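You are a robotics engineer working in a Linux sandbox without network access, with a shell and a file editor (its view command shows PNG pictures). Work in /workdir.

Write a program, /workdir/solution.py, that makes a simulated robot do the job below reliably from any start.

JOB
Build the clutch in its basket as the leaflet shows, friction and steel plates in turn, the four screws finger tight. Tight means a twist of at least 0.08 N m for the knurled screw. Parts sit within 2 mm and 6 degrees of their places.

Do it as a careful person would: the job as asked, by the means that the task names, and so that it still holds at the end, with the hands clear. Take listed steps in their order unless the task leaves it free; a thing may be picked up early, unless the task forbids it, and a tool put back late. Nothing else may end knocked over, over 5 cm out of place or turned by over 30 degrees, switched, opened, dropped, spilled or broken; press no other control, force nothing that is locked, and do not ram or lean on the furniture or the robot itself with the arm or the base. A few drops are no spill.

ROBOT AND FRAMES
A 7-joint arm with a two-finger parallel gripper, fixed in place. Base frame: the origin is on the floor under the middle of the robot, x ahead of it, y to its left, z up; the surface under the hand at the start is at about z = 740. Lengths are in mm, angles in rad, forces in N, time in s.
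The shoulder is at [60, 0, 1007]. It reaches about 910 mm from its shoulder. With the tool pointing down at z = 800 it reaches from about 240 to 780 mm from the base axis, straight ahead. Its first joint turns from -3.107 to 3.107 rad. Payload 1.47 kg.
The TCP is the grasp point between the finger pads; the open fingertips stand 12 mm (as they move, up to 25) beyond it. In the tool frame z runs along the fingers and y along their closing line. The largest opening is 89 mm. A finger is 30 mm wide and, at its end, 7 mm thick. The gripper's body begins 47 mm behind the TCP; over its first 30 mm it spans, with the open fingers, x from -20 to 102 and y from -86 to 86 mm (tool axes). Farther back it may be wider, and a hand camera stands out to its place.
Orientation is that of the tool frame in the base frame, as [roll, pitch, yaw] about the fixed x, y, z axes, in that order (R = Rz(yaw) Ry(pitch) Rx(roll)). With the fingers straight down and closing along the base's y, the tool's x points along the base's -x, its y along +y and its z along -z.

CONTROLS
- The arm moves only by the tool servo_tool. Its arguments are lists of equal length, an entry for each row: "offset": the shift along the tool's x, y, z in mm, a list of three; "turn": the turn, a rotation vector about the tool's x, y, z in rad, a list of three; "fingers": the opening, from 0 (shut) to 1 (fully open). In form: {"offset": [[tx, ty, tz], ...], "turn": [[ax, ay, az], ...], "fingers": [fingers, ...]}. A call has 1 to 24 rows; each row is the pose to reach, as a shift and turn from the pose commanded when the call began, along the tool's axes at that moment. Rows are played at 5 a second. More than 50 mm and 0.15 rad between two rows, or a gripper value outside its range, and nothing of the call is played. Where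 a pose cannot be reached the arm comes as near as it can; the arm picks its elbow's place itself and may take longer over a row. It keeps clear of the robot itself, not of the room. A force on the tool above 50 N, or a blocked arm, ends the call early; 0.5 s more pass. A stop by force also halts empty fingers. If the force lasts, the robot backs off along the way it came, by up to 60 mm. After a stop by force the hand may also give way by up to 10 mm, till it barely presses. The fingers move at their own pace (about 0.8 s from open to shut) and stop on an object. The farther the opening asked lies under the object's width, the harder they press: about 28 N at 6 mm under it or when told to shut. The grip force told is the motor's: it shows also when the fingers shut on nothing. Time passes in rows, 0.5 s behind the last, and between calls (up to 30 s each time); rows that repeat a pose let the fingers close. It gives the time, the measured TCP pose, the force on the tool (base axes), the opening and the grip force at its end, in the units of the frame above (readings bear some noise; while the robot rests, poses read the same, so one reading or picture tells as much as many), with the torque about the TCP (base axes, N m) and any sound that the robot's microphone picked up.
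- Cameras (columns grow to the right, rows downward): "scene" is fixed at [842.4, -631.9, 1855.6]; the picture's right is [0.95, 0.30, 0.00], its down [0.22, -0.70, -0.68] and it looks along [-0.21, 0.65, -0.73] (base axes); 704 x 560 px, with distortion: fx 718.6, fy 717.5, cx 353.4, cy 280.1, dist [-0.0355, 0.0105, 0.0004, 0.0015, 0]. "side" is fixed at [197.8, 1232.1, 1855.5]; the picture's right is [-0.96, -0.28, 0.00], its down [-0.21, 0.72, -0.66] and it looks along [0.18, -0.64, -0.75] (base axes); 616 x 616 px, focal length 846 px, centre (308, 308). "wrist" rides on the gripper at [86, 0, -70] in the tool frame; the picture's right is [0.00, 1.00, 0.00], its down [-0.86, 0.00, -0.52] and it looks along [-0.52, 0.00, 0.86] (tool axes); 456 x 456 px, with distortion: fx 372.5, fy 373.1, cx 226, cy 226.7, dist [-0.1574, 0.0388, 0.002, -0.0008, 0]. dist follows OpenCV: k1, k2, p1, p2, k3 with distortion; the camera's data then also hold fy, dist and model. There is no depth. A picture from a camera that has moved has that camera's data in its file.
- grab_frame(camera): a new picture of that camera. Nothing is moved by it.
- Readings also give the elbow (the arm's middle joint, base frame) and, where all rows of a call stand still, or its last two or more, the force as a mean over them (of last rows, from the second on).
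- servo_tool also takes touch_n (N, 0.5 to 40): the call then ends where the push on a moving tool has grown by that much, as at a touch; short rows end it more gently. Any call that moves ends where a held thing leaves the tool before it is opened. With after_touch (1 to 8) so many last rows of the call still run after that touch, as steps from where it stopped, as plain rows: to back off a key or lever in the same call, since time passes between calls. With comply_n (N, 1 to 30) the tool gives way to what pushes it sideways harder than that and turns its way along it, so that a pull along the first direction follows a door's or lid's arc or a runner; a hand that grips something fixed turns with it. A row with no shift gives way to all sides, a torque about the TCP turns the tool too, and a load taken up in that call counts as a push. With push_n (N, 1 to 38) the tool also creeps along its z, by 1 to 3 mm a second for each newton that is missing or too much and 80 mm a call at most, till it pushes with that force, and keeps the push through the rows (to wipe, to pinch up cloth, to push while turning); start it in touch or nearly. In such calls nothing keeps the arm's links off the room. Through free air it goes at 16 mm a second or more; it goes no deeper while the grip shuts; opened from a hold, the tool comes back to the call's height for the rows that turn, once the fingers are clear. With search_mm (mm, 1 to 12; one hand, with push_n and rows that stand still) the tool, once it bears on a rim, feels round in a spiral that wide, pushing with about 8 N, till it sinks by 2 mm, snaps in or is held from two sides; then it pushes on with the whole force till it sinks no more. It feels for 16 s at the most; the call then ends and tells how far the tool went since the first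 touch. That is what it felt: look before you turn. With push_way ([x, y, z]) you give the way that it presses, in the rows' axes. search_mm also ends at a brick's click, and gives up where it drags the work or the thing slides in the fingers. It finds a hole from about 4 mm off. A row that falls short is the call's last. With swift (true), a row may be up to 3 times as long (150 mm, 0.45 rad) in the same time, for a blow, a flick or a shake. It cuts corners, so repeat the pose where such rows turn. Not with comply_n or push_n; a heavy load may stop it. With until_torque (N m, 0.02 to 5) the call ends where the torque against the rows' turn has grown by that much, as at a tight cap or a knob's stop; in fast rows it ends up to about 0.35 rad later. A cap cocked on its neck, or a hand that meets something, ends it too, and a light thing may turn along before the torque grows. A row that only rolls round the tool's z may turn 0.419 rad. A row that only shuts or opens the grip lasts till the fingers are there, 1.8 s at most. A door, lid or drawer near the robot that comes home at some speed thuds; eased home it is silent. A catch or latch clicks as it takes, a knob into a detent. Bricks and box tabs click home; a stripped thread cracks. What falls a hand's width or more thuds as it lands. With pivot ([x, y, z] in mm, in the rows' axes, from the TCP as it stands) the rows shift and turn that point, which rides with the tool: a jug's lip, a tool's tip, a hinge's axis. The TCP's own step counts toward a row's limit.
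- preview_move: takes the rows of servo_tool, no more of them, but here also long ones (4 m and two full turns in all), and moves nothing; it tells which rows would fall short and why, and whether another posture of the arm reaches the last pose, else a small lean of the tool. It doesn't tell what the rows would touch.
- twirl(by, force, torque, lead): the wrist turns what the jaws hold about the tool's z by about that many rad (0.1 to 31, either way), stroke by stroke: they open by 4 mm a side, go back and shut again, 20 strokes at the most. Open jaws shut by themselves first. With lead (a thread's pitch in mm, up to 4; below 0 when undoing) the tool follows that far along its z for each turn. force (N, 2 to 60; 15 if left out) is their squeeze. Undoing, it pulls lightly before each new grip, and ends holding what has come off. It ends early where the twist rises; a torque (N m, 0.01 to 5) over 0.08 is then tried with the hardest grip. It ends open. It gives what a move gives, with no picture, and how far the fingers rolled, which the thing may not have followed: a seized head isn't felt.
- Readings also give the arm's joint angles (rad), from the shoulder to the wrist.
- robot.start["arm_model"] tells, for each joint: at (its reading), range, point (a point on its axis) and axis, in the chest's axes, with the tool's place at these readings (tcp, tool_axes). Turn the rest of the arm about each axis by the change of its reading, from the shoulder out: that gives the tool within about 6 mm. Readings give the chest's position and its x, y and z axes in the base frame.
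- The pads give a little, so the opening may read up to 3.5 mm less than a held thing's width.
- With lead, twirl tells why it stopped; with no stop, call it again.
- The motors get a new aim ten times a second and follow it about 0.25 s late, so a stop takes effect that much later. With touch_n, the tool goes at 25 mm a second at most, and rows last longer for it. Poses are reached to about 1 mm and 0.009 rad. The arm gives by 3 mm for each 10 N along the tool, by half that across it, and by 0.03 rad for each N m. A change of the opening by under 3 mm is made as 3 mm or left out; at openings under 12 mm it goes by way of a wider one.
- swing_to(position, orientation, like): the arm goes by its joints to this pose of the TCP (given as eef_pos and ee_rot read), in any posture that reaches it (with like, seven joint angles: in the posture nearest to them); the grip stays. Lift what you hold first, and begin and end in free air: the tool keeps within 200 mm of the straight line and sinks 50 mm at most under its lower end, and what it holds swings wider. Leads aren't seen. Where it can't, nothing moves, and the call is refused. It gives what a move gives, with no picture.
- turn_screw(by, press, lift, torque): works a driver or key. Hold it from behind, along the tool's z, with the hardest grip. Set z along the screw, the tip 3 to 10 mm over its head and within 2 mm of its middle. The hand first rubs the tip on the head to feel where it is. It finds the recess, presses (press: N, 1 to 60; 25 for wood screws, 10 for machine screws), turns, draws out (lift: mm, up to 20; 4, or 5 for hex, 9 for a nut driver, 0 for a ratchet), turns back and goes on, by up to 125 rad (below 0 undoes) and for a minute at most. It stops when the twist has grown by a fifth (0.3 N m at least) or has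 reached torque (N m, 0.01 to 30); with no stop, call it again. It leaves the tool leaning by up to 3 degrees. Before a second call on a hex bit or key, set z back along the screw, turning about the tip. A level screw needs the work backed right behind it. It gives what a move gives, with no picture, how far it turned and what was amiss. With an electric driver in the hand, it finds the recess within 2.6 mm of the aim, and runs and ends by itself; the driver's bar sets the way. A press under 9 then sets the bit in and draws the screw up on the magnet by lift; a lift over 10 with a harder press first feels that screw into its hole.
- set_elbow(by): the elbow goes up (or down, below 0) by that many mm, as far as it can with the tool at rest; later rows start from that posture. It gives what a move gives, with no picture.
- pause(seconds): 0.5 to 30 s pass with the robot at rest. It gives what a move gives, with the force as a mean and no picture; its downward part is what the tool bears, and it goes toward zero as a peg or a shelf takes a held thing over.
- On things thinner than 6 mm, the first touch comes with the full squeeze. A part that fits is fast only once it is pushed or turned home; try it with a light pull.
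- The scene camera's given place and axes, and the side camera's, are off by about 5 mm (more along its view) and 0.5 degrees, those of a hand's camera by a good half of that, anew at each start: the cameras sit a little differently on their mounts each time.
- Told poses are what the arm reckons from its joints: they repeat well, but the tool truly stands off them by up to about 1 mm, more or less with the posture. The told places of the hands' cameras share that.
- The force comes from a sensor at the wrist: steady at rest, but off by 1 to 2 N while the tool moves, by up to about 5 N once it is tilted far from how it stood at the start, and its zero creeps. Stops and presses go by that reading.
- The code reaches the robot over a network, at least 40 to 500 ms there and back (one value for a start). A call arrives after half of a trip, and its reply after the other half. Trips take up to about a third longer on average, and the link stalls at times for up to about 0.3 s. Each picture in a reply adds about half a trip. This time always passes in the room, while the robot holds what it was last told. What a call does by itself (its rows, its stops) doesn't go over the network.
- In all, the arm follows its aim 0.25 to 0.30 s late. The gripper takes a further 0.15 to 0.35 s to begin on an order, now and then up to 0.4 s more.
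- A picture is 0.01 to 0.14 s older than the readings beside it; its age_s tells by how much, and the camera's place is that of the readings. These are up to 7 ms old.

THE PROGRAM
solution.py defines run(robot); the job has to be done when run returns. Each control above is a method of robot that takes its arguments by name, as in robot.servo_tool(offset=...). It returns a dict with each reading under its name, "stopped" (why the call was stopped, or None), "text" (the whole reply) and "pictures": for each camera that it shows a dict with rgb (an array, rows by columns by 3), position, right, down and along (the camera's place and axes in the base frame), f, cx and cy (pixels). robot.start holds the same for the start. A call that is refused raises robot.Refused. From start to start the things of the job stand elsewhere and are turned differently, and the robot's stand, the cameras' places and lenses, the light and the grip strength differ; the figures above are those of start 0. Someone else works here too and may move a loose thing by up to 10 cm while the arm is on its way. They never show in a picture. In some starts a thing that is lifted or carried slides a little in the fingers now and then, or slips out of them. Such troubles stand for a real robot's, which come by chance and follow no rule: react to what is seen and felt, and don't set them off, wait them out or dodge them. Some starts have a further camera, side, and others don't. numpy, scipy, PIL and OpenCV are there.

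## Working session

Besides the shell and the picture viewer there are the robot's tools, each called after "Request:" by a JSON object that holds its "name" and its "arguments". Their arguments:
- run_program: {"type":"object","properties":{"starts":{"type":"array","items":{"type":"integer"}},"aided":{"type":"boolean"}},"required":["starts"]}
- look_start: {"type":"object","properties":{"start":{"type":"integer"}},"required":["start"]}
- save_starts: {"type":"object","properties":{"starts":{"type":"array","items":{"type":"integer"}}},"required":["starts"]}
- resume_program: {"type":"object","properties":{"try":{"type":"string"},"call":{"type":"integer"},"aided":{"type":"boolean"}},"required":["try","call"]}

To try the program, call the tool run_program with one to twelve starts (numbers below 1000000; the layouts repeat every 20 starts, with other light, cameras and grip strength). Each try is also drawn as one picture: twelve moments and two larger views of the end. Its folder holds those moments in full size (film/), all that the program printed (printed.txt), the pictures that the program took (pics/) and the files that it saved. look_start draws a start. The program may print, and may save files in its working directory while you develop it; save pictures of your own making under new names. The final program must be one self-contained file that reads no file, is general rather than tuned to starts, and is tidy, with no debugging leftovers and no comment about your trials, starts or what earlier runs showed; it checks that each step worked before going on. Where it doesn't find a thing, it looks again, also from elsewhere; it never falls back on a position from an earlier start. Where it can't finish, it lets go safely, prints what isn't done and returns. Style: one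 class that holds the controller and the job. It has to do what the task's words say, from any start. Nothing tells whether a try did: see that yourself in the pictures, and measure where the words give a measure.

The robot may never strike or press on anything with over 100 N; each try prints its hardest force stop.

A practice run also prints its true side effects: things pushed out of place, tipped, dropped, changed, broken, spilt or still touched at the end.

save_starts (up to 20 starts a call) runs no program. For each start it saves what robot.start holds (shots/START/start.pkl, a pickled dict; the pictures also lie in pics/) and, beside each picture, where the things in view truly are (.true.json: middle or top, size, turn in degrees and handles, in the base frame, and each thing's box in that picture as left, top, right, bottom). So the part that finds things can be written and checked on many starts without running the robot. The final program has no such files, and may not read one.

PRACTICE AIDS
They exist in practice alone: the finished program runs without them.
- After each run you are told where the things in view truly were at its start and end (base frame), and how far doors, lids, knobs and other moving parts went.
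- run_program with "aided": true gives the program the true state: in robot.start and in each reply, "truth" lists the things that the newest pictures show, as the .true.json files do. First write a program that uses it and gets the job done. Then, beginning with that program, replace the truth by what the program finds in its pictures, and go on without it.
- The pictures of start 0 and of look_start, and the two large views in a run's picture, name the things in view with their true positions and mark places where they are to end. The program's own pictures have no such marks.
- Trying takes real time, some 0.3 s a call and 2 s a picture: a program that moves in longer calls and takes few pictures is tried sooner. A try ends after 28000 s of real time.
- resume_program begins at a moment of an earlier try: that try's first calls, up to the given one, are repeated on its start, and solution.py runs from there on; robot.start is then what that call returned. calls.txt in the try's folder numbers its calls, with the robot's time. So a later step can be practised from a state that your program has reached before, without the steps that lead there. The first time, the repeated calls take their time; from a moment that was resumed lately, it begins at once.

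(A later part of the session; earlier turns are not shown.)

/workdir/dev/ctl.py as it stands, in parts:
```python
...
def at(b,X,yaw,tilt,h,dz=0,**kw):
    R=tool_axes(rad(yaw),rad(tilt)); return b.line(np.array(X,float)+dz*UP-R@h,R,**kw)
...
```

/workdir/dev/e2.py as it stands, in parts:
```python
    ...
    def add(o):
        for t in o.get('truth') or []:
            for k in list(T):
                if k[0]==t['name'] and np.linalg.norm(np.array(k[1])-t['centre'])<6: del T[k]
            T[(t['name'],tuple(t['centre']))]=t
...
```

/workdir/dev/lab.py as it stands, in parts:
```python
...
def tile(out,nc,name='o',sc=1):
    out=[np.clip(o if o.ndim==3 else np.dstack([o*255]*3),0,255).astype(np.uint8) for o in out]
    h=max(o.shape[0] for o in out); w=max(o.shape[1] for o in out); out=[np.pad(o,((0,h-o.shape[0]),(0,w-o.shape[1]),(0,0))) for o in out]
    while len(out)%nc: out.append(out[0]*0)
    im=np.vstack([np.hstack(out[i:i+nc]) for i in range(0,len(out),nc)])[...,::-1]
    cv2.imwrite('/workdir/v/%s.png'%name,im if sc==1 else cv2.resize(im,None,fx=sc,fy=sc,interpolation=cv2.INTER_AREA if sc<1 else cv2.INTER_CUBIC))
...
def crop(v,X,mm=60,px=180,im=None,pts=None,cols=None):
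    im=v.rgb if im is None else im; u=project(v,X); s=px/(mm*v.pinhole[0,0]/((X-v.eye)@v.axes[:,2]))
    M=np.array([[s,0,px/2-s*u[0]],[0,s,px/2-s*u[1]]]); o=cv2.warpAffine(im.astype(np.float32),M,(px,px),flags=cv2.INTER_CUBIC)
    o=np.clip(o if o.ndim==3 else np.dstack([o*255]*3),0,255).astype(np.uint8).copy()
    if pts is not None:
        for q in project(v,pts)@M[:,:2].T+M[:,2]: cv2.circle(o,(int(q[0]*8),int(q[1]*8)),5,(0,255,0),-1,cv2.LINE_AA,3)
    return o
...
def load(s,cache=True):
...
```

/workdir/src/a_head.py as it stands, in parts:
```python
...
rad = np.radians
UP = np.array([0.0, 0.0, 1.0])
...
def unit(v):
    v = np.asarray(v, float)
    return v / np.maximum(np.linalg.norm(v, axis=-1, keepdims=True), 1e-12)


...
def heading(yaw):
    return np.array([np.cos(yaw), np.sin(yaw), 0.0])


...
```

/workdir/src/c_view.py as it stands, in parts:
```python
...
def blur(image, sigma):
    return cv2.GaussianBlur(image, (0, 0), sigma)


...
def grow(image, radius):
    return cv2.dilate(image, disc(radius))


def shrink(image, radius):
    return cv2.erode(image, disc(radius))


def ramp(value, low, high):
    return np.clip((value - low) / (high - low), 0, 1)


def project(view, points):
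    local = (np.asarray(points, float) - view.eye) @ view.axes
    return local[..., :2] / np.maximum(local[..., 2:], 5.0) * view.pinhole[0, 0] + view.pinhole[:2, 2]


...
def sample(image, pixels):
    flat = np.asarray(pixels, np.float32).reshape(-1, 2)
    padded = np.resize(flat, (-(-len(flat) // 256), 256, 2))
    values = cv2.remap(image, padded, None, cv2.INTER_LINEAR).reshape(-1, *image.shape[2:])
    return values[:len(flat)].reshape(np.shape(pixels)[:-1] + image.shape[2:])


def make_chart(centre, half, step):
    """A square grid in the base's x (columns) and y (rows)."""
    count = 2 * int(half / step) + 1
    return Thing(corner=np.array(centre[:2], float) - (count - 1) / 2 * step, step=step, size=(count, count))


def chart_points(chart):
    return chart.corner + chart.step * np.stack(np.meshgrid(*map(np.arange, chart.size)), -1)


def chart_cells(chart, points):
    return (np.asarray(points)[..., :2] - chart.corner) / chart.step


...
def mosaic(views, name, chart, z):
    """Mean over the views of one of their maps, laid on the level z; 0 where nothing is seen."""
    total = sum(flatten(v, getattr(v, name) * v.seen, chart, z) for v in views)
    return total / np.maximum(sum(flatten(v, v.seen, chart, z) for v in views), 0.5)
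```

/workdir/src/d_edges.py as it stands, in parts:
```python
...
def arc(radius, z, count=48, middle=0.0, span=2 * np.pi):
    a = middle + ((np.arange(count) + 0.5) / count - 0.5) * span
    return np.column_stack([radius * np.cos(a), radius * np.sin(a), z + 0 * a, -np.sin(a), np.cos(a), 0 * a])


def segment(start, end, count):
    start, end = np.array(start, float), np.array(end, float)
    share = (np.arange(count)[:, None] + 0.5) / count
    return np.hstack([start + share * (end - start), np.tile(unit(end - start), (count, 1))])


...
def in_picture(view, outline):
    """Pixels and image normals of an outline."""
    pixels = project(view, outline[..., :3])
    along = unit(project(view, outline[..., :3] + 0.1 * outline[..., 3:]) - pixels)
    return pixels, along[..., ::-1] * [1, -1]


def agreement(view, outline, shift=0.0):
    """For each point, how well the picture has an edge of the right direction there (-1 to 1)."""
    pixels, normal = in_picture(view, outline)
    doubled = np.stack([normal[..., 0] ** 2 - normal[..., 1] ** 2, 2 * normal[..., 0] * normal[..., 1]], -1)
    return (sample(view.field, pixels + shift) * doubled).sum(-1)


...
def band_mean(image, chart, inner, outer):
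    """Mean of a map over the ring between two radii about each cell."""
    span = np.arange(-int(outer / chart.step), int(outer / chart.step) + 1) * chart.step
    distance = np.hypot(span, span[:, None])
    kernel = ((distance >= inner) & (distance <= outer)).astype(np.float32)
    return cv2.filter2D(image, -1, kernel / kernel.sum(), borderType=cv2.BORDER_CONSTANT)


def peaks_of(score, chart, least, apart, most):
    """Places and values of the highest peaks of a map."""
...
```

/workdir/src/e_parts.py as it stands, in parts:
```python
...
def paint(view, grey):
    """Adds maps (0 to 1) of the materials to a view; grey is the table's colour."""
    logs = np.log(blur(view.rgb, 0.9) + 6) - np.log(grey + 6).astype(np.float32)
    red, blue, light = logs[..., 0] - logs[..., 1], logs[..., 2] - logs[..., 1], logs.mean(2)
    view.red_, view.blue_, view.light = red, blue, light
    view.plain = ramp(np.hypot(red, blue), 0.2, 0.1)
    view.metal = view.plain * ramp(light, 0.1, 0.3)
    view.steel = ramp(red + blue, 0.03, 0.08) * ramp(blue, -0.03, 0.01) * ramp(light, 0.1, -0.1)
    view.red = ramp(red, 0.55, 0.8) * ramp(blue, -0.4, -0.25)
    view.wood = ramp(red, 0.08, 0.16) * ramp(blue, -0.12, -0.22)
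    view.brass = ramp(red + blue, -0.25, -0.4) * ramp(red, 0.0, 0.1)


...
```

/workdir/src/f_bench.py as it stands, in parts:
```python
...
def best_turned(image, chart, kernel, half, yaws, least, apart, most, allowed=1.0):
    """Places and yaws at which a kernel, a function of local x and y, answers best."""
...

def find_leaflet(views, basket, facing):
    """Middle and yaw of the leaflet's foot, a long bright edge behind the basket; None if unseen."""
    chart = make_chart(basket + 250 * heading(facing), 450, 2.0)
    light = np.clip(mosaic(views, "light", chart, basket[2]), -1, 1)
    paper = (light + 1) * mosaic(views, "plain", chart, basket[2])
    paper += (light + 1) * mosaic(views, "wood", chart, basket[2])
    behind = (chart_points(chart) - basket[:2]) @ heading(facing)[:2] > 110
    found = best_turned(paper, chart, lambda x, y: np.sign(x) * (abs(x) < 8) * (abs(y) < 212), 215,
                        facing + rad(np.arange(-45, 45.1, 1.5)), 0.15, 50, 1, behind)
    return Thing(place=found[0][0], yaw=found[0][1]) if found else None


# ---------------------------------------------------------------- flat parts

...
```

View /workdir/v/o.png

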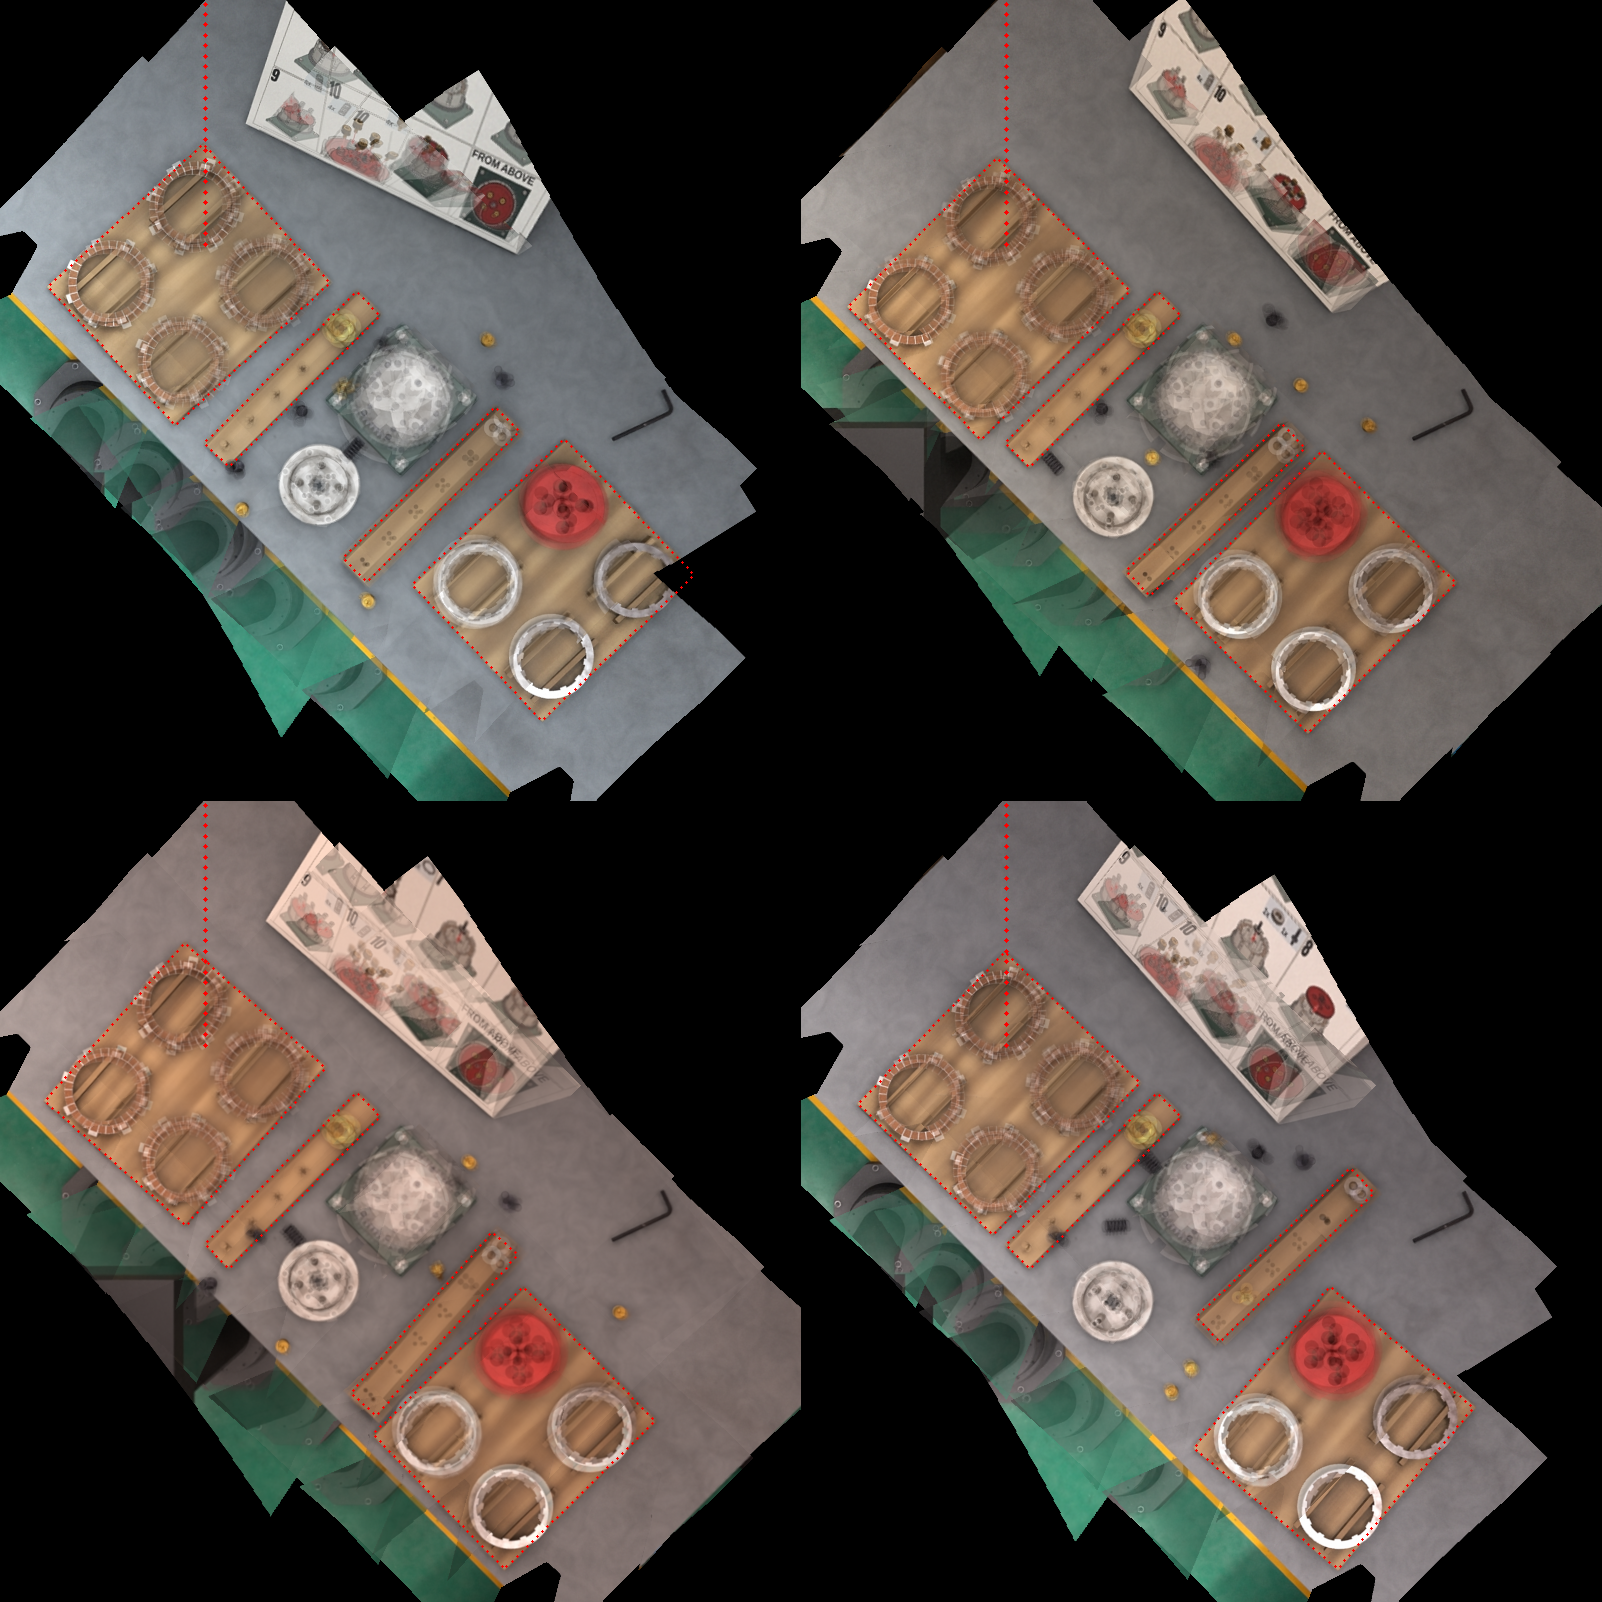

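```bash
cd /workdir; python3 - <<'EOF'
s=open('src/f_bench.py').read()
a=s.index('def find_leaflet'); b=s.index('# ---------------------------------------------------------------- flat parts')
s=s[:a]+'''def find_leaflet(views, basket, facing):
    """Middle and yaw of the leaflet's foot, a long edge behind the basket with bright paper beyond it."""
    chart = make_chart(basket + 250 * heading(facing), 450, 2.0)
    plain = mosaic(views, "plain", chart, basket[2])
    light, near = mosaic(views, "light", chart, basket[2]), (plain > 0.7).astype(np.float32)
    contrast = near * np.clip(light - blur(light * near, 5) / (blur(near, 5) + 1e-3), -0.25, 0.25)
    behind = (chart_points(chart) - basket[:2]) @ heading(facing)[:2] > 110
    found = best_turned(contrast, chart, lambda x, y: np.sign(x) * (abs(x) < 6) * (abs(y) < 212), 215,
                        facing + rad(np.arange(-45, 45.1, 1)), 0.12, 50, 1, behind)
    return Thing(place=found[0][0], yaw=found[0][1]) if found else None


'''+s[b:]
open('src/f_bench.py','w').write(s)
EOF
cat > src/g_rods.py <<'EOF'


# ---------------------------------------------------------------- springs, screws and the pin
# A rod is a stack of drums (from, to, radius) about its axis, which points up once it is built in.

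def rod_kind(drums, colour, extra=(), reversible=False):
    """Edge points and body points (x, y, z, side area, end area) in axes whose x faces the camera."""
    edges, body = list(extra), []
    for low, high, radius in drums:
        edges += [arc(radius, z, int(3.5 * radius)) for z in (low, high)]
        edges += [segment((0, y, low), (0, y, high), int((high - low) / 1.8) + 1) for y in (radius, -radius)]
        across = (np.arange(int(radius)) + 0.5) / int(radius) * 2 * radius - radius
        along = segment((0, 0, low), (0, 0, high), int((high - low) / 2) + 1)[:, 2]
        cell = 2 * radius / len(across)
        body += [(0, y, z, cell * (high - low) / len(along), 0) for y in across for z in along]
        body += [(x, y, z, 0, cell ** 2) for x in across for y in across for z in (low, high)
                 if np.hypot(x, y) < radius]
    kind = Thing(drums=np.array(drums, float), colour=colour, reversible=reversible,
                 edges=np.vstack(edges), body=np.array(body), slants=np.linspace(-1, 1, 81))
    weights = [rod_weights(kind, slant) for slant in kind.slants]
    kind.edge_weights, kind.body_weights = (np.array(w) for w in zip(*weights))
    return kind


def hidden(points, drums, sight):
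    """Which points lie behind one of the drums, as seen along sight (which has no y)."""
    x, y, z = points[:, :1], points[:, 1:2], points[:, 2:3]
    width = np.sqrt(np.maximum((drums[:, 2] - 0.15) ** 2 - y * y, 0))
    ends = np.sort([(drums[:, 0] + 0.1 - z) / sight[2], (drums[:, 1] - 0.1 - z) / sight[2]], axis=0)
    enter = np.maximum(np.maximum((-width - x) / sight[0], ends[0]), 0)
    return np.minimum((width - x) / sight[0], ends[1]) > enter + 0.05


def rod_weights(kind, slant):
    """Seen length of each edge point and seen area of each body point; slant is the cosine to the axis."""
    sight = np.array([np.sqrt(1.0001 - slant ** 2), 0, slant + 1e-4])
    length = np.linalg.norm(np.cross(kind.edges[:, 3:], sight), axis=1)
    side_line = abs(kind.edges[:, 5]) > 0.9
    edges = length * ~hidden(kind.edges, kind.drums, sight).any(1)
    edges *= np.where(side_line, 1.0, 0.4 + 0.6 * np.maximum(abs(slant), abs(kind.edges[:, 4])))
    x, z = kind.body[:, 0], kind.body[:, 2]
    own = np.argmax((kind.drums[:, 0] <= z[:, None]) & (z[:, None] <= kind.drums[:, 1])
                    & (np.hypot(x, kind.body[:, 1])[:, None] < kind.drums[:, 2]), axis=1)
    covered = hidden(kind.body, kind.drums, sight) & (own[:, None] != np.arange(len(kind.drums)))
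    outer_half = x * slant * (z - kind.drums[own, :2].mean(1)) <= 0
    area = kind.body[:, 3] * sight[0] + kind.body[:, 4] * abs(slant) * outer_half
    return edges, area * ~covered.any(1)


ROD = {
    "spring": rod_kind([(-15, 15, 8.4)], "steel", reversible=True,
                       extra=[arc(6.3, z, 22) for z in (-15, 15)]
                       + [arc(8.4, z, 7, 0, rad(130)) for z in np.arange(-11.5, 12, 3.3)]),
    "screw": rod_kind([(-10.5, 0.5, 2.45), (0.5, 10.5, 8.1)], "brass", extra=[arc(2.3, 10.5, 10)]),
    "pin": rod_kind([(-23, -7, 4), (-7, -4, 11), (-4, 23, 4.8)], "steel"),
}


def rod_in_view(kind, view, places, axes):
    """For several poses of a rod: its edges and body in the base frame, with their weights."""
    sight = unit(view.eye - places)
    slant = (sight * axes).sum(1)
    side = unit(np.cross(axes, sight + [1e-5, 2e-5, 0]))
    frames = np.stack([np.cross(side, axes), side, axes], 1)
    row = np.rint((slant + 1) * 40).astype(int)
    edges = np.concatenate([kind.edges[:, :3] @ frames + places[:, None], kind.edges[:, 3:] @ frames], 2)
    return edges, kind.edge_weights[row], kind.body[:, :3] @ frames + places[:, None], kind.body_weights[row]


def rod_score(kind, views, places, axes):
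    """How much of the pictures each pose explains, and the most that it could."""
    score, full = 0.0, 0.0
    for view in views:
        edges, lengths, body, areas = rod_in_view(kind, view, places, axes)
        pixels = project(view, body)
        seen = sample(view.seen, pixels)
        lengths = lengths * sample(view.seen, project(view, edges[..., :3]))
        score = score + (lengths * (agreement(view, edges) - EDGE_COST)).sum(1)
        score = score + AREA_WORTH * (areas * seen * (sample(getattr(view, kind.colour), pixels) - 0.4)).sum(1)
        full = full + (1 - EDGE_COST) * lengths.sum(1) + AREA_WORTH * 0.6 * (areas * seen).sum(1)
    return score, np.maximum(full, 30)


EDGE_COST, AREA_WORTH = 0.2, 0.3


def rod_directions(kind):
    rings = [(0, 24), (15, 24), (35, 16), (62, 8), (90, 1)]
    if not kind.reversible:
        rings += [(-rise, count) for rise, count in rings[1:]]
    return np.array([np.cos(rad(rise)) * heading(2 * np.pi * k / count) + np.sin(rad(rise)) * UP
                     for rise, count in rings for k in range(count // 2 if kind.reversible and not rise else count)])


def scan_rod(kind, views, near, within, axes):
    """For each direction, the place within a box about near where the rod fits best, and its score."""
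    spans = [np.arange(-size, size + 0.1, 1.0) for size in within]
    places = near + np.stack(np.meshgrid(*spans), -1).reshape(-1, 3)
    scores = np.zeros((len(axes), len(places)), np.float32)
    for view in views:
        middle, cells = project(view, near), project(view, places)
        half = int(25 * view.pinhole[0, 0] / np.linalg.norm(near - view.eye) * 1.2)
        reach_px = int(abs(cells - middle).max()) + 2
        corner = np.rint(middle).astype(int) - reach_px - half
        colour = (getattr(view, kind.colour) - 0.4) * view.seen * AREA_WORTH
        maps = cv2.warpAffine(np.dstack([blur(view.field, 0.8), colour]), np.c_[np.eye(2), -corner],
                              (2 * (reach_px + half) + 1,) * 2)
        edges, lengths, body, areas = rod_in_view(kind, view, np.tile(near, (len(axes), 1)), axes)
        pixels, normal = in_picture(view, edges)
        spots = np.rint(np.concatenate([pixels, project(view, body)], 1) - middle + half).astype(int).clip(0, 2 * half)
        values = np.zeros(spots.shape[:2] + (3,), np.float32)
        values[:, :len(kind.edges), :2] = lengths[..., None] * doubled(normal)
        values[:, len(kind.edges):, 2] = areas
        for i in range(len(axes)):
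            template = np.zeros((2 * half + 1, 2 * half + 1, 3), np.float32)
            np.add.at(template, (spots[i, :, 1], spots[i, :, 0]), values[i])
            answer = cv2.matchTemplate(maps, template, cv2.TM_CCORR)
            scores[i] += sample(answer, cells - corner - half) - 0.5 * EDGE_COST * lengths[i].sum()
    return places[scores.argmax(1)], scores.max(1)


def climb(score, state, steps, rounds=9, tries=60):
    """Random search for the best state, in narrowing steps."""
    random = np.random.default_rng(0)
    for _ in range(rounds):
        states = state + steps * np.vstack([np.zeros(len(state)), random.normal(size=(tries, len(state)))])
        order = np.argsort(-score(states))
        states = np.array([states[order[0]], states[order[:6]].mean(0)])
        state, steps = states[score(states).argmax()], steps * 0.75
    return state


def refine_rod(name, views, place, axis, turn=0.1):
    kind = ROD[name]
    state = climb(lambda s: rod_score(kind, views, s[:, :3], unit(s[:, 3:]))[0], np.r_[place, axis],
                  np.r_[[0.6] * 3, [turn] * 3])
    score, full = rod_score(kind, views, state[None, :3], unit(state[None, 3:]))
    return Thing(name=name, place=state[:3], axis=unit(state[3:]), score=score[0], match=score[0] / full[0])


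def fit_rod(views, names, near, within=(7, 7, 12)):
    """The kind and pose of rod that explain the pictures best around a place."""
    fits = []
    for name in names:
        axes = rod_directions(ROD[name])
        places, scores = scan_rod(ROD[name], views, near, within, axes)
        for _ in range(3):
            best = scores.argmax()
            fits.append(refine_rod(name, views, places[best], axes[best]))
            scores[axes @ axes[best] > np.cos(rad(25))] = -np.inf
    return max(fits, key=lambda rod: rod.score)


def spot_rods(views, chart, table, colour, allowed):
    """Places where the pictures agree on a lump of this colour and of a rod's size."""
    lumps = []
    heights = table + np.array([7, 15, 23, 31, 41])
    for z in heights:
        share = mosaic(views, colour, chart, z)
        lumps.append(band_mean(share, chart, 0, 7) - 0.7 * band_mean(share, chart, 17, 22))
    level = np.argmax(lumps, axis=0)
    return [Thing(place=np.r_[place, heights[level[tuple(chart_cells(chart, place).round().astype(int)[::-1])]]],
                  match=value) for place, value in peaks_of(np.max(lumps, axis=0) * allowed, chart, 0.2, 17, 12)]
EOF
python3 - <<'EOF'
s=open('/workdir/src/d_edges.py').read()
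s=s.replace('''    doubled = np.stack([normal[..., 0] ** 2 - normal[..., 1] ** 2, 2 * normal[..., 0] * normal[..., 1]], -1)
    return (sample(view.field, pixels + shift) * doubled).sum(-1)
''','''    return (sample(view.field, pixels + shift) * doubled(normal)).sum(-1)
''')
s=s.replace('''def agreement(''','''def doubled(normal):
    return np.stack([normal[..., 0] ** 2 - normal[..., 1] ** 2, 2 * normal[..., 0] * normal[..., 1]], -1)


def agreement(''')
open('/workdir/src/d_edges.py','w').write(s)
s=open('/workdir/dev/lab.py').read()
s+='''
def rodcrop(v,r,mm=56,px=150):
    e,w,_,_=rod_in_view(ROD[r.name],v,r.place[None],r.axis[None]); o=crop(v,r.place,mm,px,im=np.sqrt(v.rgb/255)*270)
    u=project(v,r.place); s=px/(mm*v.pinhole[0,0]/((r.place-v.eye)@v.axes[:,2]))
    for q in (project(v,e[0,w[0]>.05,:3])-u)*s+px/2: cv2.circle(o,(int(q[0]*8),int(q[1]*8)),4,(0,255,0),-1,cv2.LINE_8,3)
    return o
def taxis(t):
    y,k=rad(t['yaw']-90),rad(t['tilt']); return np.sin(k)*heading(y)+np.cos(k)*UP
'''
open('/workdir/dev/lab.py','w').write(s)
EOF
cat > dev/t2.py <<'EOF'
exec(open('/workdir/dev/lab.py').read())
out=[]
for s in (20,21,22,23):
    D=load(s); L=find_leaflet(D.grid+[D.v['over']],D.basket[:3],D.A); print(L)
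    ch=make_chart(D.basket[:2],560,1.25); ok=np.linalg.norm(chart_points(ch)-D.basket[:2],axis=2)>68
    t=time.time(); C=spot_rods(D.grid,ch,D.table,'steel',ok); print(time.time()-t,[(c.place.round(0),round(c.match,2)) for c in C])
    print([(c.place.round(0),round(c.match,2)) for c in spot_rods(D.grid,ch,D.table,'brass',ok)])
    for i,(n,X) in enumerate(D.small):
        vs=[D.v[k] for k in ['part%d_%d'%(i,j) for j in range(3)] if k in D.pics]
        c=min(C,key=lambda c:np.linalg.norm(c.place-X)); T=min(D.T,key=lambda t:np.linalg.norm(t['centre']-X))
        t=time.time(); r=fit_rod(vs,['spring','pin'],c.place)
        print('  ',n,r.name,c.place-X,r.place-X,round(np.degrees(np.arccos(abs(r.axis@taxis(T)))),1),r.axis,round(r.score),round(r.match,2),round(time.time()-t,1))
        out+=[rodcrop(v,r) for v in vs]
tile(out,12)
EOF
python3 dev/t2.py
```

```text
namespace(place=array([560.64, 656.89]), yaw=np.float64(1.117010721276371))
0.5699508190155029 [(array([724., 386., 753.]), 0.9), (array([450., 345., 761.]), 0.87), (array([362., 268., 745.]), 0.82), (array([520., 290., 745.]), 0.67), (array([562., 435., 769.]), 0.47), (array([959., 355., 745.]), 0.42), (array([944., 348., 769.]), 0.38), (array([910., 318., 745.]), 0.32), (array([740., 385., 745.]), 0.32), (array([894., 313., 779.]), 0.29), (array([732., 371., 779.]), 0.28), (array([539., 313., 779.]), 0.26)]
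[(array([543.,  81., 745.]), 0.99), (array([709., 443., 745.]), 0.97), (array([368., 210., 745.]), 0.9), (array([507., 378., 761.]), 0.79), (array([492., 451., 753.]), 0.62), (array([ 732., -180.,  745.]), 0.61), (array([629., -76., 745.]), 0.6), (array([ 659., -106.,  745.]), 0.6), (array([ 55., 498., 745.]), 0.6), (array([583., -30., 745.]), 0.59), (array([494., 468., 753.]), 0.59), (array([ 675., -122.,  745.]), 0.59)]
   clutch spring spring [-0.38  1.12  4.05] [ 0.66 -0.33 -3.43] 1.6 [0.02 0.02 1.  ] 112 0.21 3.6
   clutch spring spring [1.37 0.12 6.05] [ 0.65 -0.53 -4.3 ] 2.0 [-0.02  0.02  1.  ] 315 0.59 3.7
   clutch spring spring [ 0.37 -1.88 -5.95] [ 0.99 -0.69 -2.26] 7.3 [0.68 0.73 0.03] 129 0.23 3.3
   clutch spring spring [ 1.62 -0.38 -9.95] [ 0.79 -1.05 -3.21] 0.9 [0.01 0.01 1.  ] 297 0.56 3.2
   push pin pin [-1.88  0.37 -9.95] [  1.67   0.37 -13.07] 6.5 [ 0.1   0.05 -0.99] 325 0.69 2.2
namespace(place=array([595.85, 529.03]), yaw=np.float64(0.7330382858376184))
0.8624393939971924 [(array([ 556., -113.,  754.]), 0.97), (array([650., 367., 754.]), 0.91), (array([412., 242., 754.]), 0.87), (array([342., 173., 762.]), 0.73), (array([565., 173., 770.]), 0.73), (array([351., 159., 746.]), 0.47), (array([ 540., -114.,  746.]), 0.36), (array([867., 208., 746.]), 0.32), (array([555., -97., 780.]), 0.3), (array([919., 259., 746.]), 0.28), (array([629., 372., 780.]), 0.28), (array([502., 207., 780.]), 0.27)]
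[(array([689., 274., 746.]), 0.98), (array([784., 218., 746.]), 0.97), (array([596., 339., 746.]), 0.93), (array([482., 174., 746.]), 0.83), (array([ 17., 392., 746.]), 0.71), (array([ 70., 339., 746.]), 0.7), (array([ 49., 361., 746.]), 0.69), (array([ 689., -278.,  746.]), 0.69), (array([466., -56., 746.]), 0.69), (array([ 549., -138.,  746.]), 0.68), (array([499., -88., 746.]), 0.68), (array([385.,  24., 746.]), 0.68)]
   clutch spring spring [ 6.07 -8.75 -2.54] [-1.38 -0.2   0.35] 21.0 [-0.63  0.69  0.35] 208 0.36 2.5
   clutch spring spring [ 0.32 -1.25 -0.54] [-0.21 -0.64 -1.24] 0.9 [ 0.   -0.01  1.  ] 298 0.56 2.6
   clutch spring spring [ 0.82 -2.    5.46] [ 0.05 -0.52 -2.27] 1.8 [-0.02 -0.02  1.  ] 214 0.4 2.5
   clutch spring spring [-0.18  0.75 -0.54] [-0.38 -0.42 -2.4 ] 1.3 [-0.02  0.01  1.  ] 316 0.59 2.4
   push pin pin [ 2.07 -0.25 -8.54] [-0.43 -0.04 -1.11] 0.4 [-0.  0.  1.] 274 0.64 2.3
namespace(place=array([455.27, 575.41]), yaw=np.float64(0.8552113334772214))
0.6806478500366211 [(array([632., 322., 754.]), 1.0), (array([215., 210., 762.]), 0.97), (array([334., 275., 746.]), 0.72), (array([283., 278., 770.]), 0.65), (array([558., 346., 780.]), 0.55), (array([960., -38., 746.]), 0.45), (array([325., 288., 754.]), 0.45), (array([939., -38., 770.]), 0.44), (array([232., 211., 780.]), 0.42), (array([848., 328., 746.]), 0.34), (array([1035.,   60.,  770.]), 0.34), (array([220., 226., 780.]), 0.34)]
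[(array([575., 378., 746.]), 0.98), (array([785., 170., 746.]), 0.98), (array([317., 125., 746.]), 0.96), (array([532., 230., 746.]), 0.81), (array([384., 427., 754.]), 0.61), (array([ 612., -202.,  746.]), 0.53), (array([328., 100., 780.]), 0.51), (array([ 549., -139.,  746.]), 0.51), (array([502., -92., 746.]), 0.5), (array([410.,   1., 746.]), 0.5), (array([ 599., -189.,  746.]), 0.5), (array([ 520., -110.,  746.]), 0.5)]
   clutch spring spring [-0.51 -1.37  7.03] [-0.82 -0.54 -2.21] 1.8 [0.03 0.02 1.  ] 296 0.55 2.5
   clutch spring spring [ 1.99 -1.62  7.03] [ 0.63 -0.6  -2.31] 2.2 [-0.04  0.01  1.  ] 278 0.52 2.6
   clutch spring spring [ 2.24 -4.37 -1.97] [-0.64 -0.84 -0.09] 21.6 [ 0.57 -0.73  0.37] 208 0.36 2.4
   clutch spring spring [ 3.99 -3.12 15.03] [ 0.22 -1.08  0.41] 0.7 [0.01 0.01 1.  ] 220 0.41 2.7
   push pin pin [ 2.74  0.13 -8.97] [-0.09 -0.87 -2.11] 0.5 [-0.   -0.01  1.  ] 338 0.77 2.5
namespace(place=array([558.25, 622.27]), yaw=np.float64(0.7330382858376184))
0.6477615833282471 [(array([729., 415., 762.]), 0.99), (array([667., 429., 754.]), 0.84), (array([515., 416., 746.]), 0.84), (array([474., 328., 746.]), 0.67), (array([391., 311., 746.]), 0.66), (array([457., 326., 746.]), 0.43), (array([955., 364., 746.]), 0.42), (array([935., 355., 780.]), 0.38), (array([675., 411., 780.]), 0.37), (array([901., 315., 746.]), 0.36), (array([942., 334., 746.]), 0.35), (array([954., 348., 754.]), 0.33)]
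[(array([647., 231., 762.]), 1.0), (array([546.,  96., 746.]), 0.98), (array([600., 445., 762.]), 0.9), (array([574., 130., 746.]), 0.81), (array([126., 425., 746.]), 0.7), (array([ 54., 499., 746.]), 0.68), (array([581., -29., 746.]), 0.67), (array([ 729., -177.,  746.]), 0.67), (array([544.,   9., 746.]), 0.66), (array([496.,  56., 746.]), 0.66), (array([410., 143., 746.]), 0.65), (array([ 89., 464., 746.]), 0.64)]
   clutch spring spring [ 2.97  1.49 -6.88] [ 1.18  0.86 -3.62] 21.7 [-0.63  0.56  0.55] 193 0.34 2.8
   clutch spring spring [ 5.72 -0.26 -2.88] [-0.43  0.36 -1.73] 13.2 [-0.98  0.01  0.22] 198 0.35 2.7
   clutch spring spring [  1.22  -0.51 -16.88] [-0.2   0.76 -3.27] 2.3 [ 0.03 -0.03  1.  ] 282 0.53 2.4
   clutch spring spring [ 3.47 -0.01 -0.88] [ 0.76  0.09 -7.97] 1.8 [ 0.   -0.03  1.  ] 279 0.59 2.7
   push pin pin [ 2.72  0.24 -0.88] [  1.34   0.59 -11.73] 5.8 [ 0.1   0.03 -0.99] 325 0.69 2.5
```

View /workdir/v/o.png

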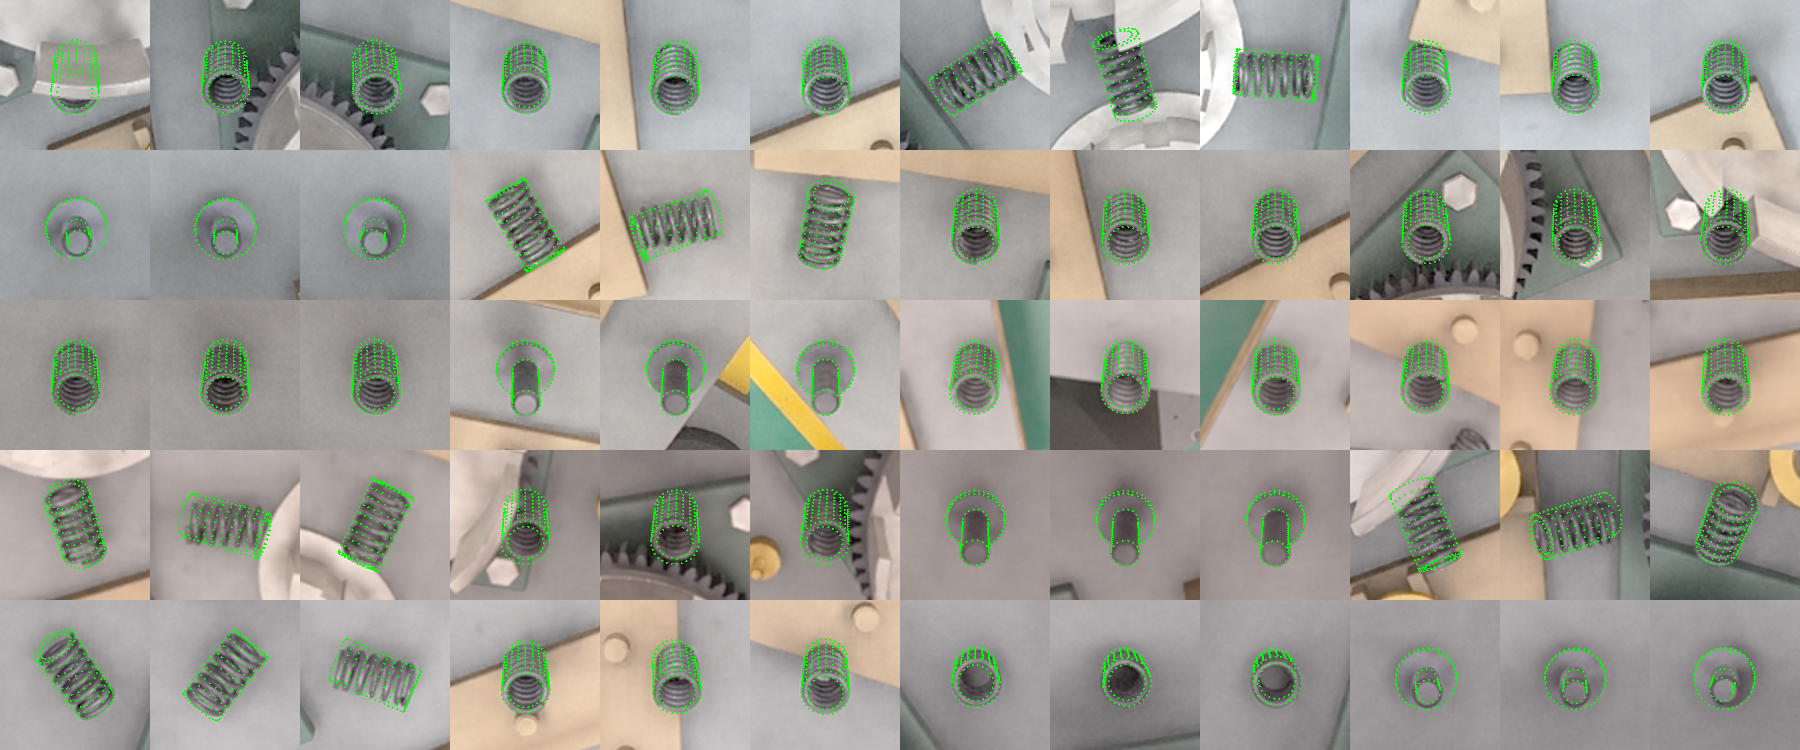

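```bash
cd /workdir; cat > dev/t3.py <<'EOF'
exec(open('/workdir/dev/lab.py').read())
out=[]
for s,i in ((23,1),(21,0),(20,1)):
    D=load(s); X=D.small[i][1]+[0,0,-1.5]
    for j in range(3):
        v=D.v['part%d_%d'%(i,j)]; out.append(crop(v,X,42,420,np.sqrt(v.rgb/255)*330-50))
    out.append(crop(v,X,42,420,v.steel))
tile(out,4)
EOF
python3 dev/t3.py
```

```text
(no output)
```

View /workdir/v/o.png

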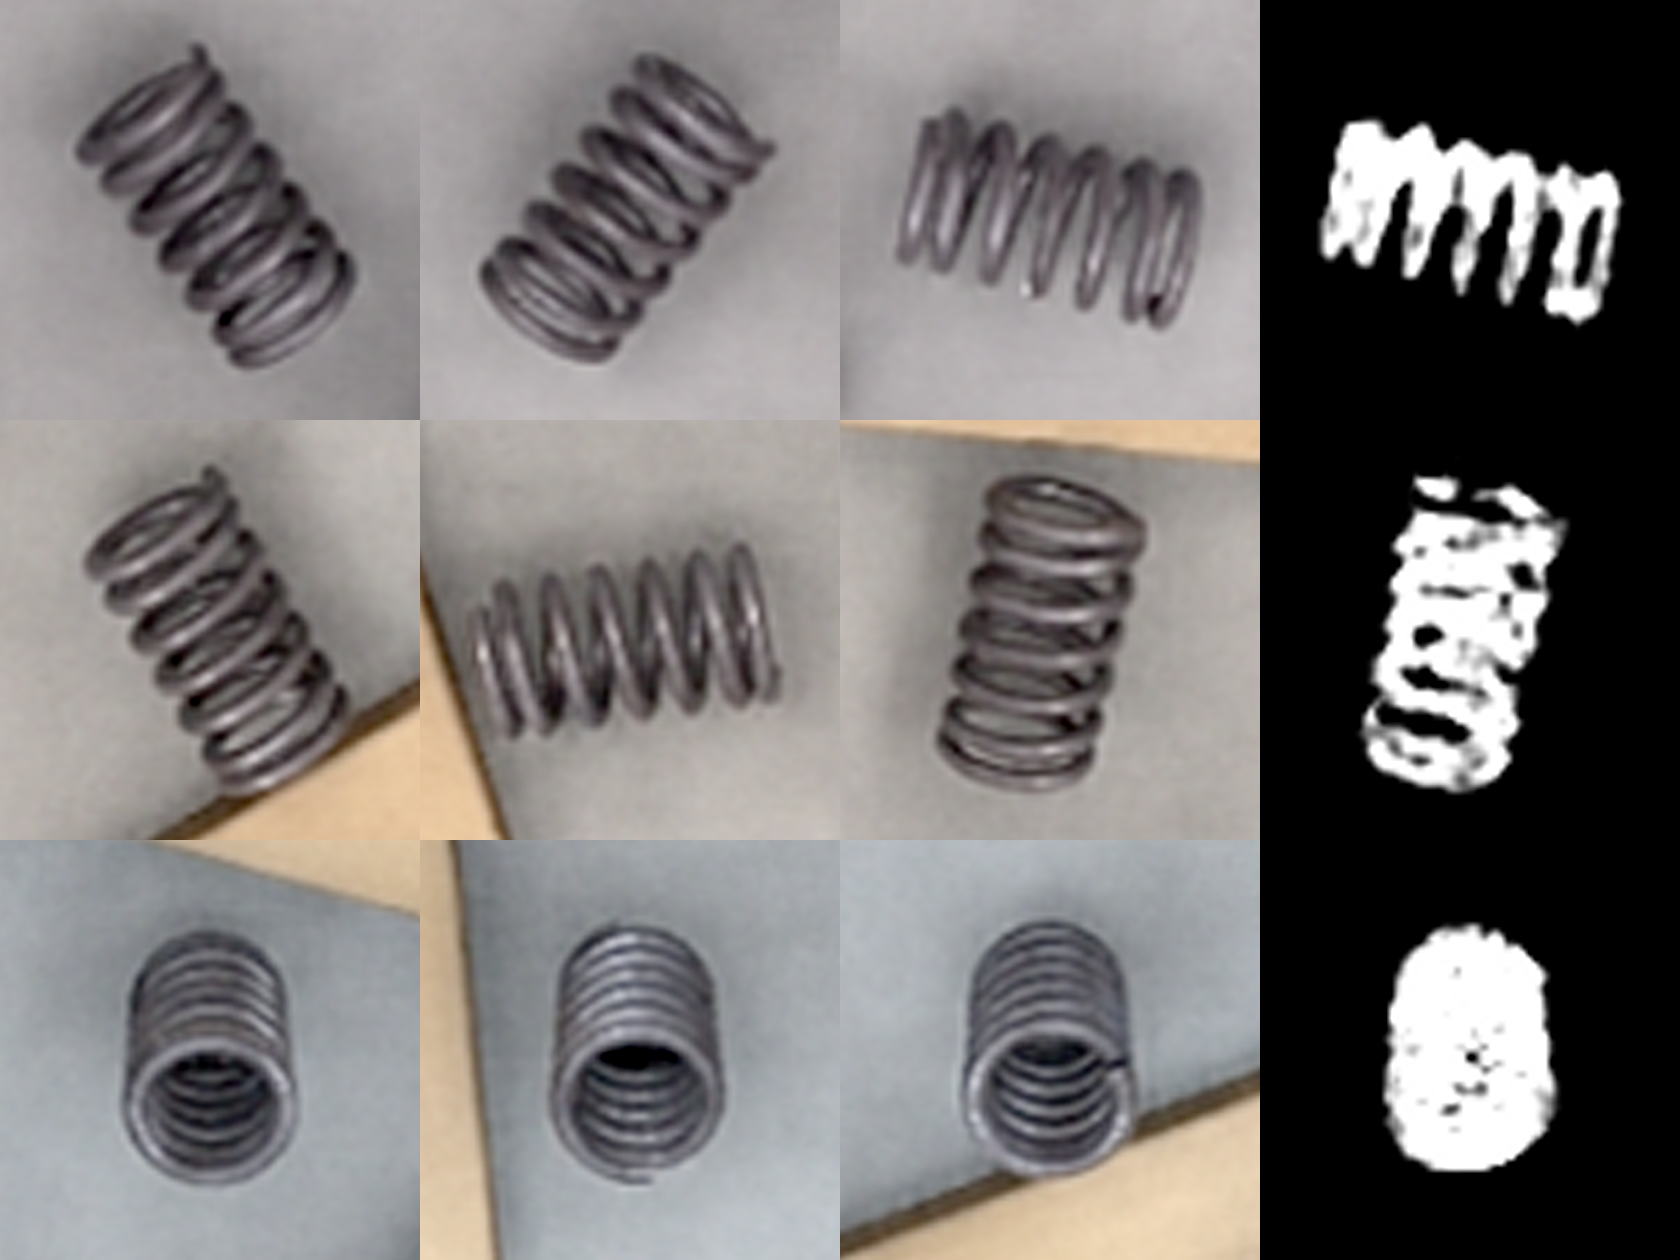

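```bash
cd /workdir; python3 - <<'EOF'
s=open('/workdir/src/g_rods.py').read()
s=s.replace('''    "spring": rod_kind([(-15, 15, 8.4)], "steel", reversible=True,
                       extra=[arc(6.3, z, 22) for z in (-15, 15)]
                       + [arc(8.4, z, 7, 0, rad(130)) for z in np.arange(-11.5, 12, 3.3)]),''','''    "spring": rod_kind([(-14.5, 14.5, 8.3)], "steel", coiled=True, extra=[arc(6.2, z, 22) for z in (-14.5, 14.5)]),''')
s=s.replace("reversible=False","coiled=False").replace("reversible=reversible","coiled=coiled").replace("kind.reversible","kind.coiled")
s=s.replace('''    edges *= np.where(side_line, 1.0, 0.4 + 0.6 * np.maximum(abs(slant), abs(kind.edges[:, 4])))
''','''    edges *= np.where(side_line, 1.0, 0.4 + 0.6 * np.maximum(abs(slant), abs(kind.edges[:, 4])))
    if kind.coiled:
        edges *= ramp(abs(slant), 0.5, 0.85)
''')
s=s.replace("def refine_rod(name, views, place, axis, turn=0.1):","def refine_rod(name, views, place, axis, turn=0.12):")
s=s.replace('''def scan_rod(kind, views, near, within, axes):''','''def underside(kind, axes):
    """How far a rod reaches below its middle."""
    rise = np.asarray(axes)[..., 2:]
    level = np.sqrt(np.maximum(1 - rise ** 2, 0))
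    return np.max([kind.drums[:, 2] * level - kind.drums[:, end] * rise for end in (0, 1)], axis=(0, -1))


def scan_rod(kind, views, near, within, axes, floor):''')
s=s.replace('''    return places[scores.argmax(1)], scores.max(1)''','''    scores[places[:, 2] - underside(kind, axes)[:, None] < floor - 3] = -np.inf
    return places[scores.argmax(1)], scores.max(1)''')
s=s.replace("def fit_rod(views, names, near, within=(7, 7, 12)):","def fit_rod(views, names, near, floor, within=(8, 8, 18)):").replace("near, within, axes)\n","near, within, axes, floor)\n")
open('/workdir/src/g_rods.py','w').write(s)
s=open('/workdir/src/e_parts.py').read()
s=s.replace('''    view.steel = ramp(red + blue, 0.03, 0.08) * ramp(blue, -0.03, 0.01) * ramp(light, 0.1, -0.1)
''','''    steel = ramp(red + blue, 0.025, 0.08) * ramp(blue, -0.03, 0.01) * ramp(light, 0.1, -0.1)
    dark = ramp(cv2.morphologyEx(light, cv2.MORPH_CLOSE, np.ones((51, 51))) - light, 0.25, 0.5)
    steel = np.maximum(steel, dark * ramp(red, -0.03, 0.0) * ramp(blue, -0.12, -0.04) * ramp(light, -0.2, -0.4))
    view.steel = shrink(grow(blur(steel, 0.7), 4), 4)
''')
open('/workdir/src/e_parts.py','w').write(s)
EOF
cat > dev/t2.py <<'EOF'
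exec(open('/workdir/dev/lab.py').read())
out=[]
for s in (20,21,22,23):
    D=load(s)
    ch=make_chart(D.basket[:2],560,1.25); ok=np.linalg.norm(chart_points(ch)-D.basket[:2],axis=2)>68
    C=spot_rods(D.grid,ch,D.table,'steel',ok)
    for i,(n,X) in enumerate(D.small):
        vs=[D.v[k] for k in ['part%d_%d'%(i,j) for j in range(3)] if k in D.pics]
        c=min(C,key=lambda c:np.linalg.norm(c.place[:2]-X[:2])); T=min(D.T,key=lambda t:np.linalg.norm(t['centre']-X))
        t=time.time(); r=fit_rod(vs,['spring','pin'],c.place,D.table)
        print('  ',n,r.name,c.place-X,r.place-X-[0,0,D.table-740],round(np.degrees(np.arccos(abs(r.axis@taxis(T)))),1),r.axis,round(r.score),round(r.match,2),round(time.time()-t,1))
        if T['tilt']>10 or i<2: out+=[rodcrop(v,r) for v in vs]+[crop(v,r.place,56,150,v.steel) for v in vs]
tile(out,12)
EOF
python3 dev/t2.py
```

```text
   clutch spring spring [-0.38  1.12 -3.95] [ 0.54 -0.26 -0.44] 1.9 [ 0.03 -0.    1.  ] 161 0.41 2.9
   clutch spring spring [ 0.12  0.12 -1.95] [ 0.24 -0.34 -0.76] 1.7 [ 0.02 -0.02  1.  ] 327 0.82 2.8
   clutch spring spring [ 1.62 -0.63 -5.95] [ 1.43  0.11 -0.81] 43.6 [-0.43 -0.71  0.55] 233 0.73 3.1
   clutch spring spring [ 0.37 -0.38 -1.95] [ 0.79 -0.87 -0.74] 0.6 [0.01 0.   1.  ] 309 0.79 3.0
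   push pin pin [ 1.87  0.37 -9.95] [ 2.11  0.68 -3.54] 4.6 [ 0.07  0.05 -1.  ] 295 0.63 2.6
   clutch spring spring [-1.43  0.   -2.54] [-1.72  0.06 -1.4 ] 25.4 [-0.6   0.68  0.43] 266 0.84 2.7
   clutch spring spring [ 0.32  0.   -0.54] [-0.25 -0.58 -1.23] 0.9 [ 0.   -0.02  1.  ] 320 0.8 2.6
   clutch spring spring [ 0.82 -2.    5.46] [-0.25 -0.6  -1.03] 1.0 [-0.   -0.02  1.  ] 264 0.66 2.9
   clutch spring spring [-0.18 -0.5  -0.54] [-0.64 -0.37 -0.55] 0.5 [0.01 0.   1.  ] 342 0.85 2.7
   push pin pin [ 0.82  1.   -0.54] [-0.45 -0.12 -1.41] 0.9 [-0.01  0.01  1.  ] 334 0.76 2.4
   clutch spring spring [-0.51 -0.12 -0.97] [-0.52 -0.41  0.17] 0.5 [-0.01 -0.    1.  ] 323 0.81 2.6
   clutch spring spring [ 1.99 -1.62 -8.97] [ 0.36 -0.75 -0.33] 1.2 [-0.02  0.01  1.  ] 300 0.75 2.5
   clutch spring spring [-0.26 -0.62 -1.97] [ 0.33 -1.66 -0.7 ] 29.1 [-0.63  0.61  0.48] 259 0.81 2.5
   clutch spring spring [ 1.49 -1.87 15.03] [-0.08 -0.94 -0.79] 1.3 [0.02 0.01 1.  ] 270 0.67 2.7
   push pin pin [ 1.49  1.38 -8.97] [-0.07 -0.82 -1.1 ] 0.7 [-0.   -0.01  1.  ] 344 0.79 2.4
   clutch spring spring [ 1.72  0.24 -6.88] [ 1.22  0.89 -3.54] 25.1 [-0.58  0.52  0.63] 254 0.75 2.4
   clutch spring spring [ 0.72 -0.26 -2.88] [-0.43  0.47 -1.47] 25.0 [-0.91  0.01  0.42] 245 0.79 2.5
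   clutch spring spring [ 1.22 -0.51 -8.88] [ 0.25  0.35 -1.18] 1.5 [-0.02  0.02  1.  ] 296 0.75 3.7
   clutch spring spring [ 2.22 -0.01 -0.88] [1.29 0.77 0.17] 1.7 [-0.02 -0.02  1.  ] 268 0.76 3.2
   push pin pin [ 0.22 -2.26 -0.88] [ 1.69  1.85 -4.95] 6.9 [ 0.08  0.09 -0.99] 303 0.64 2.5
```

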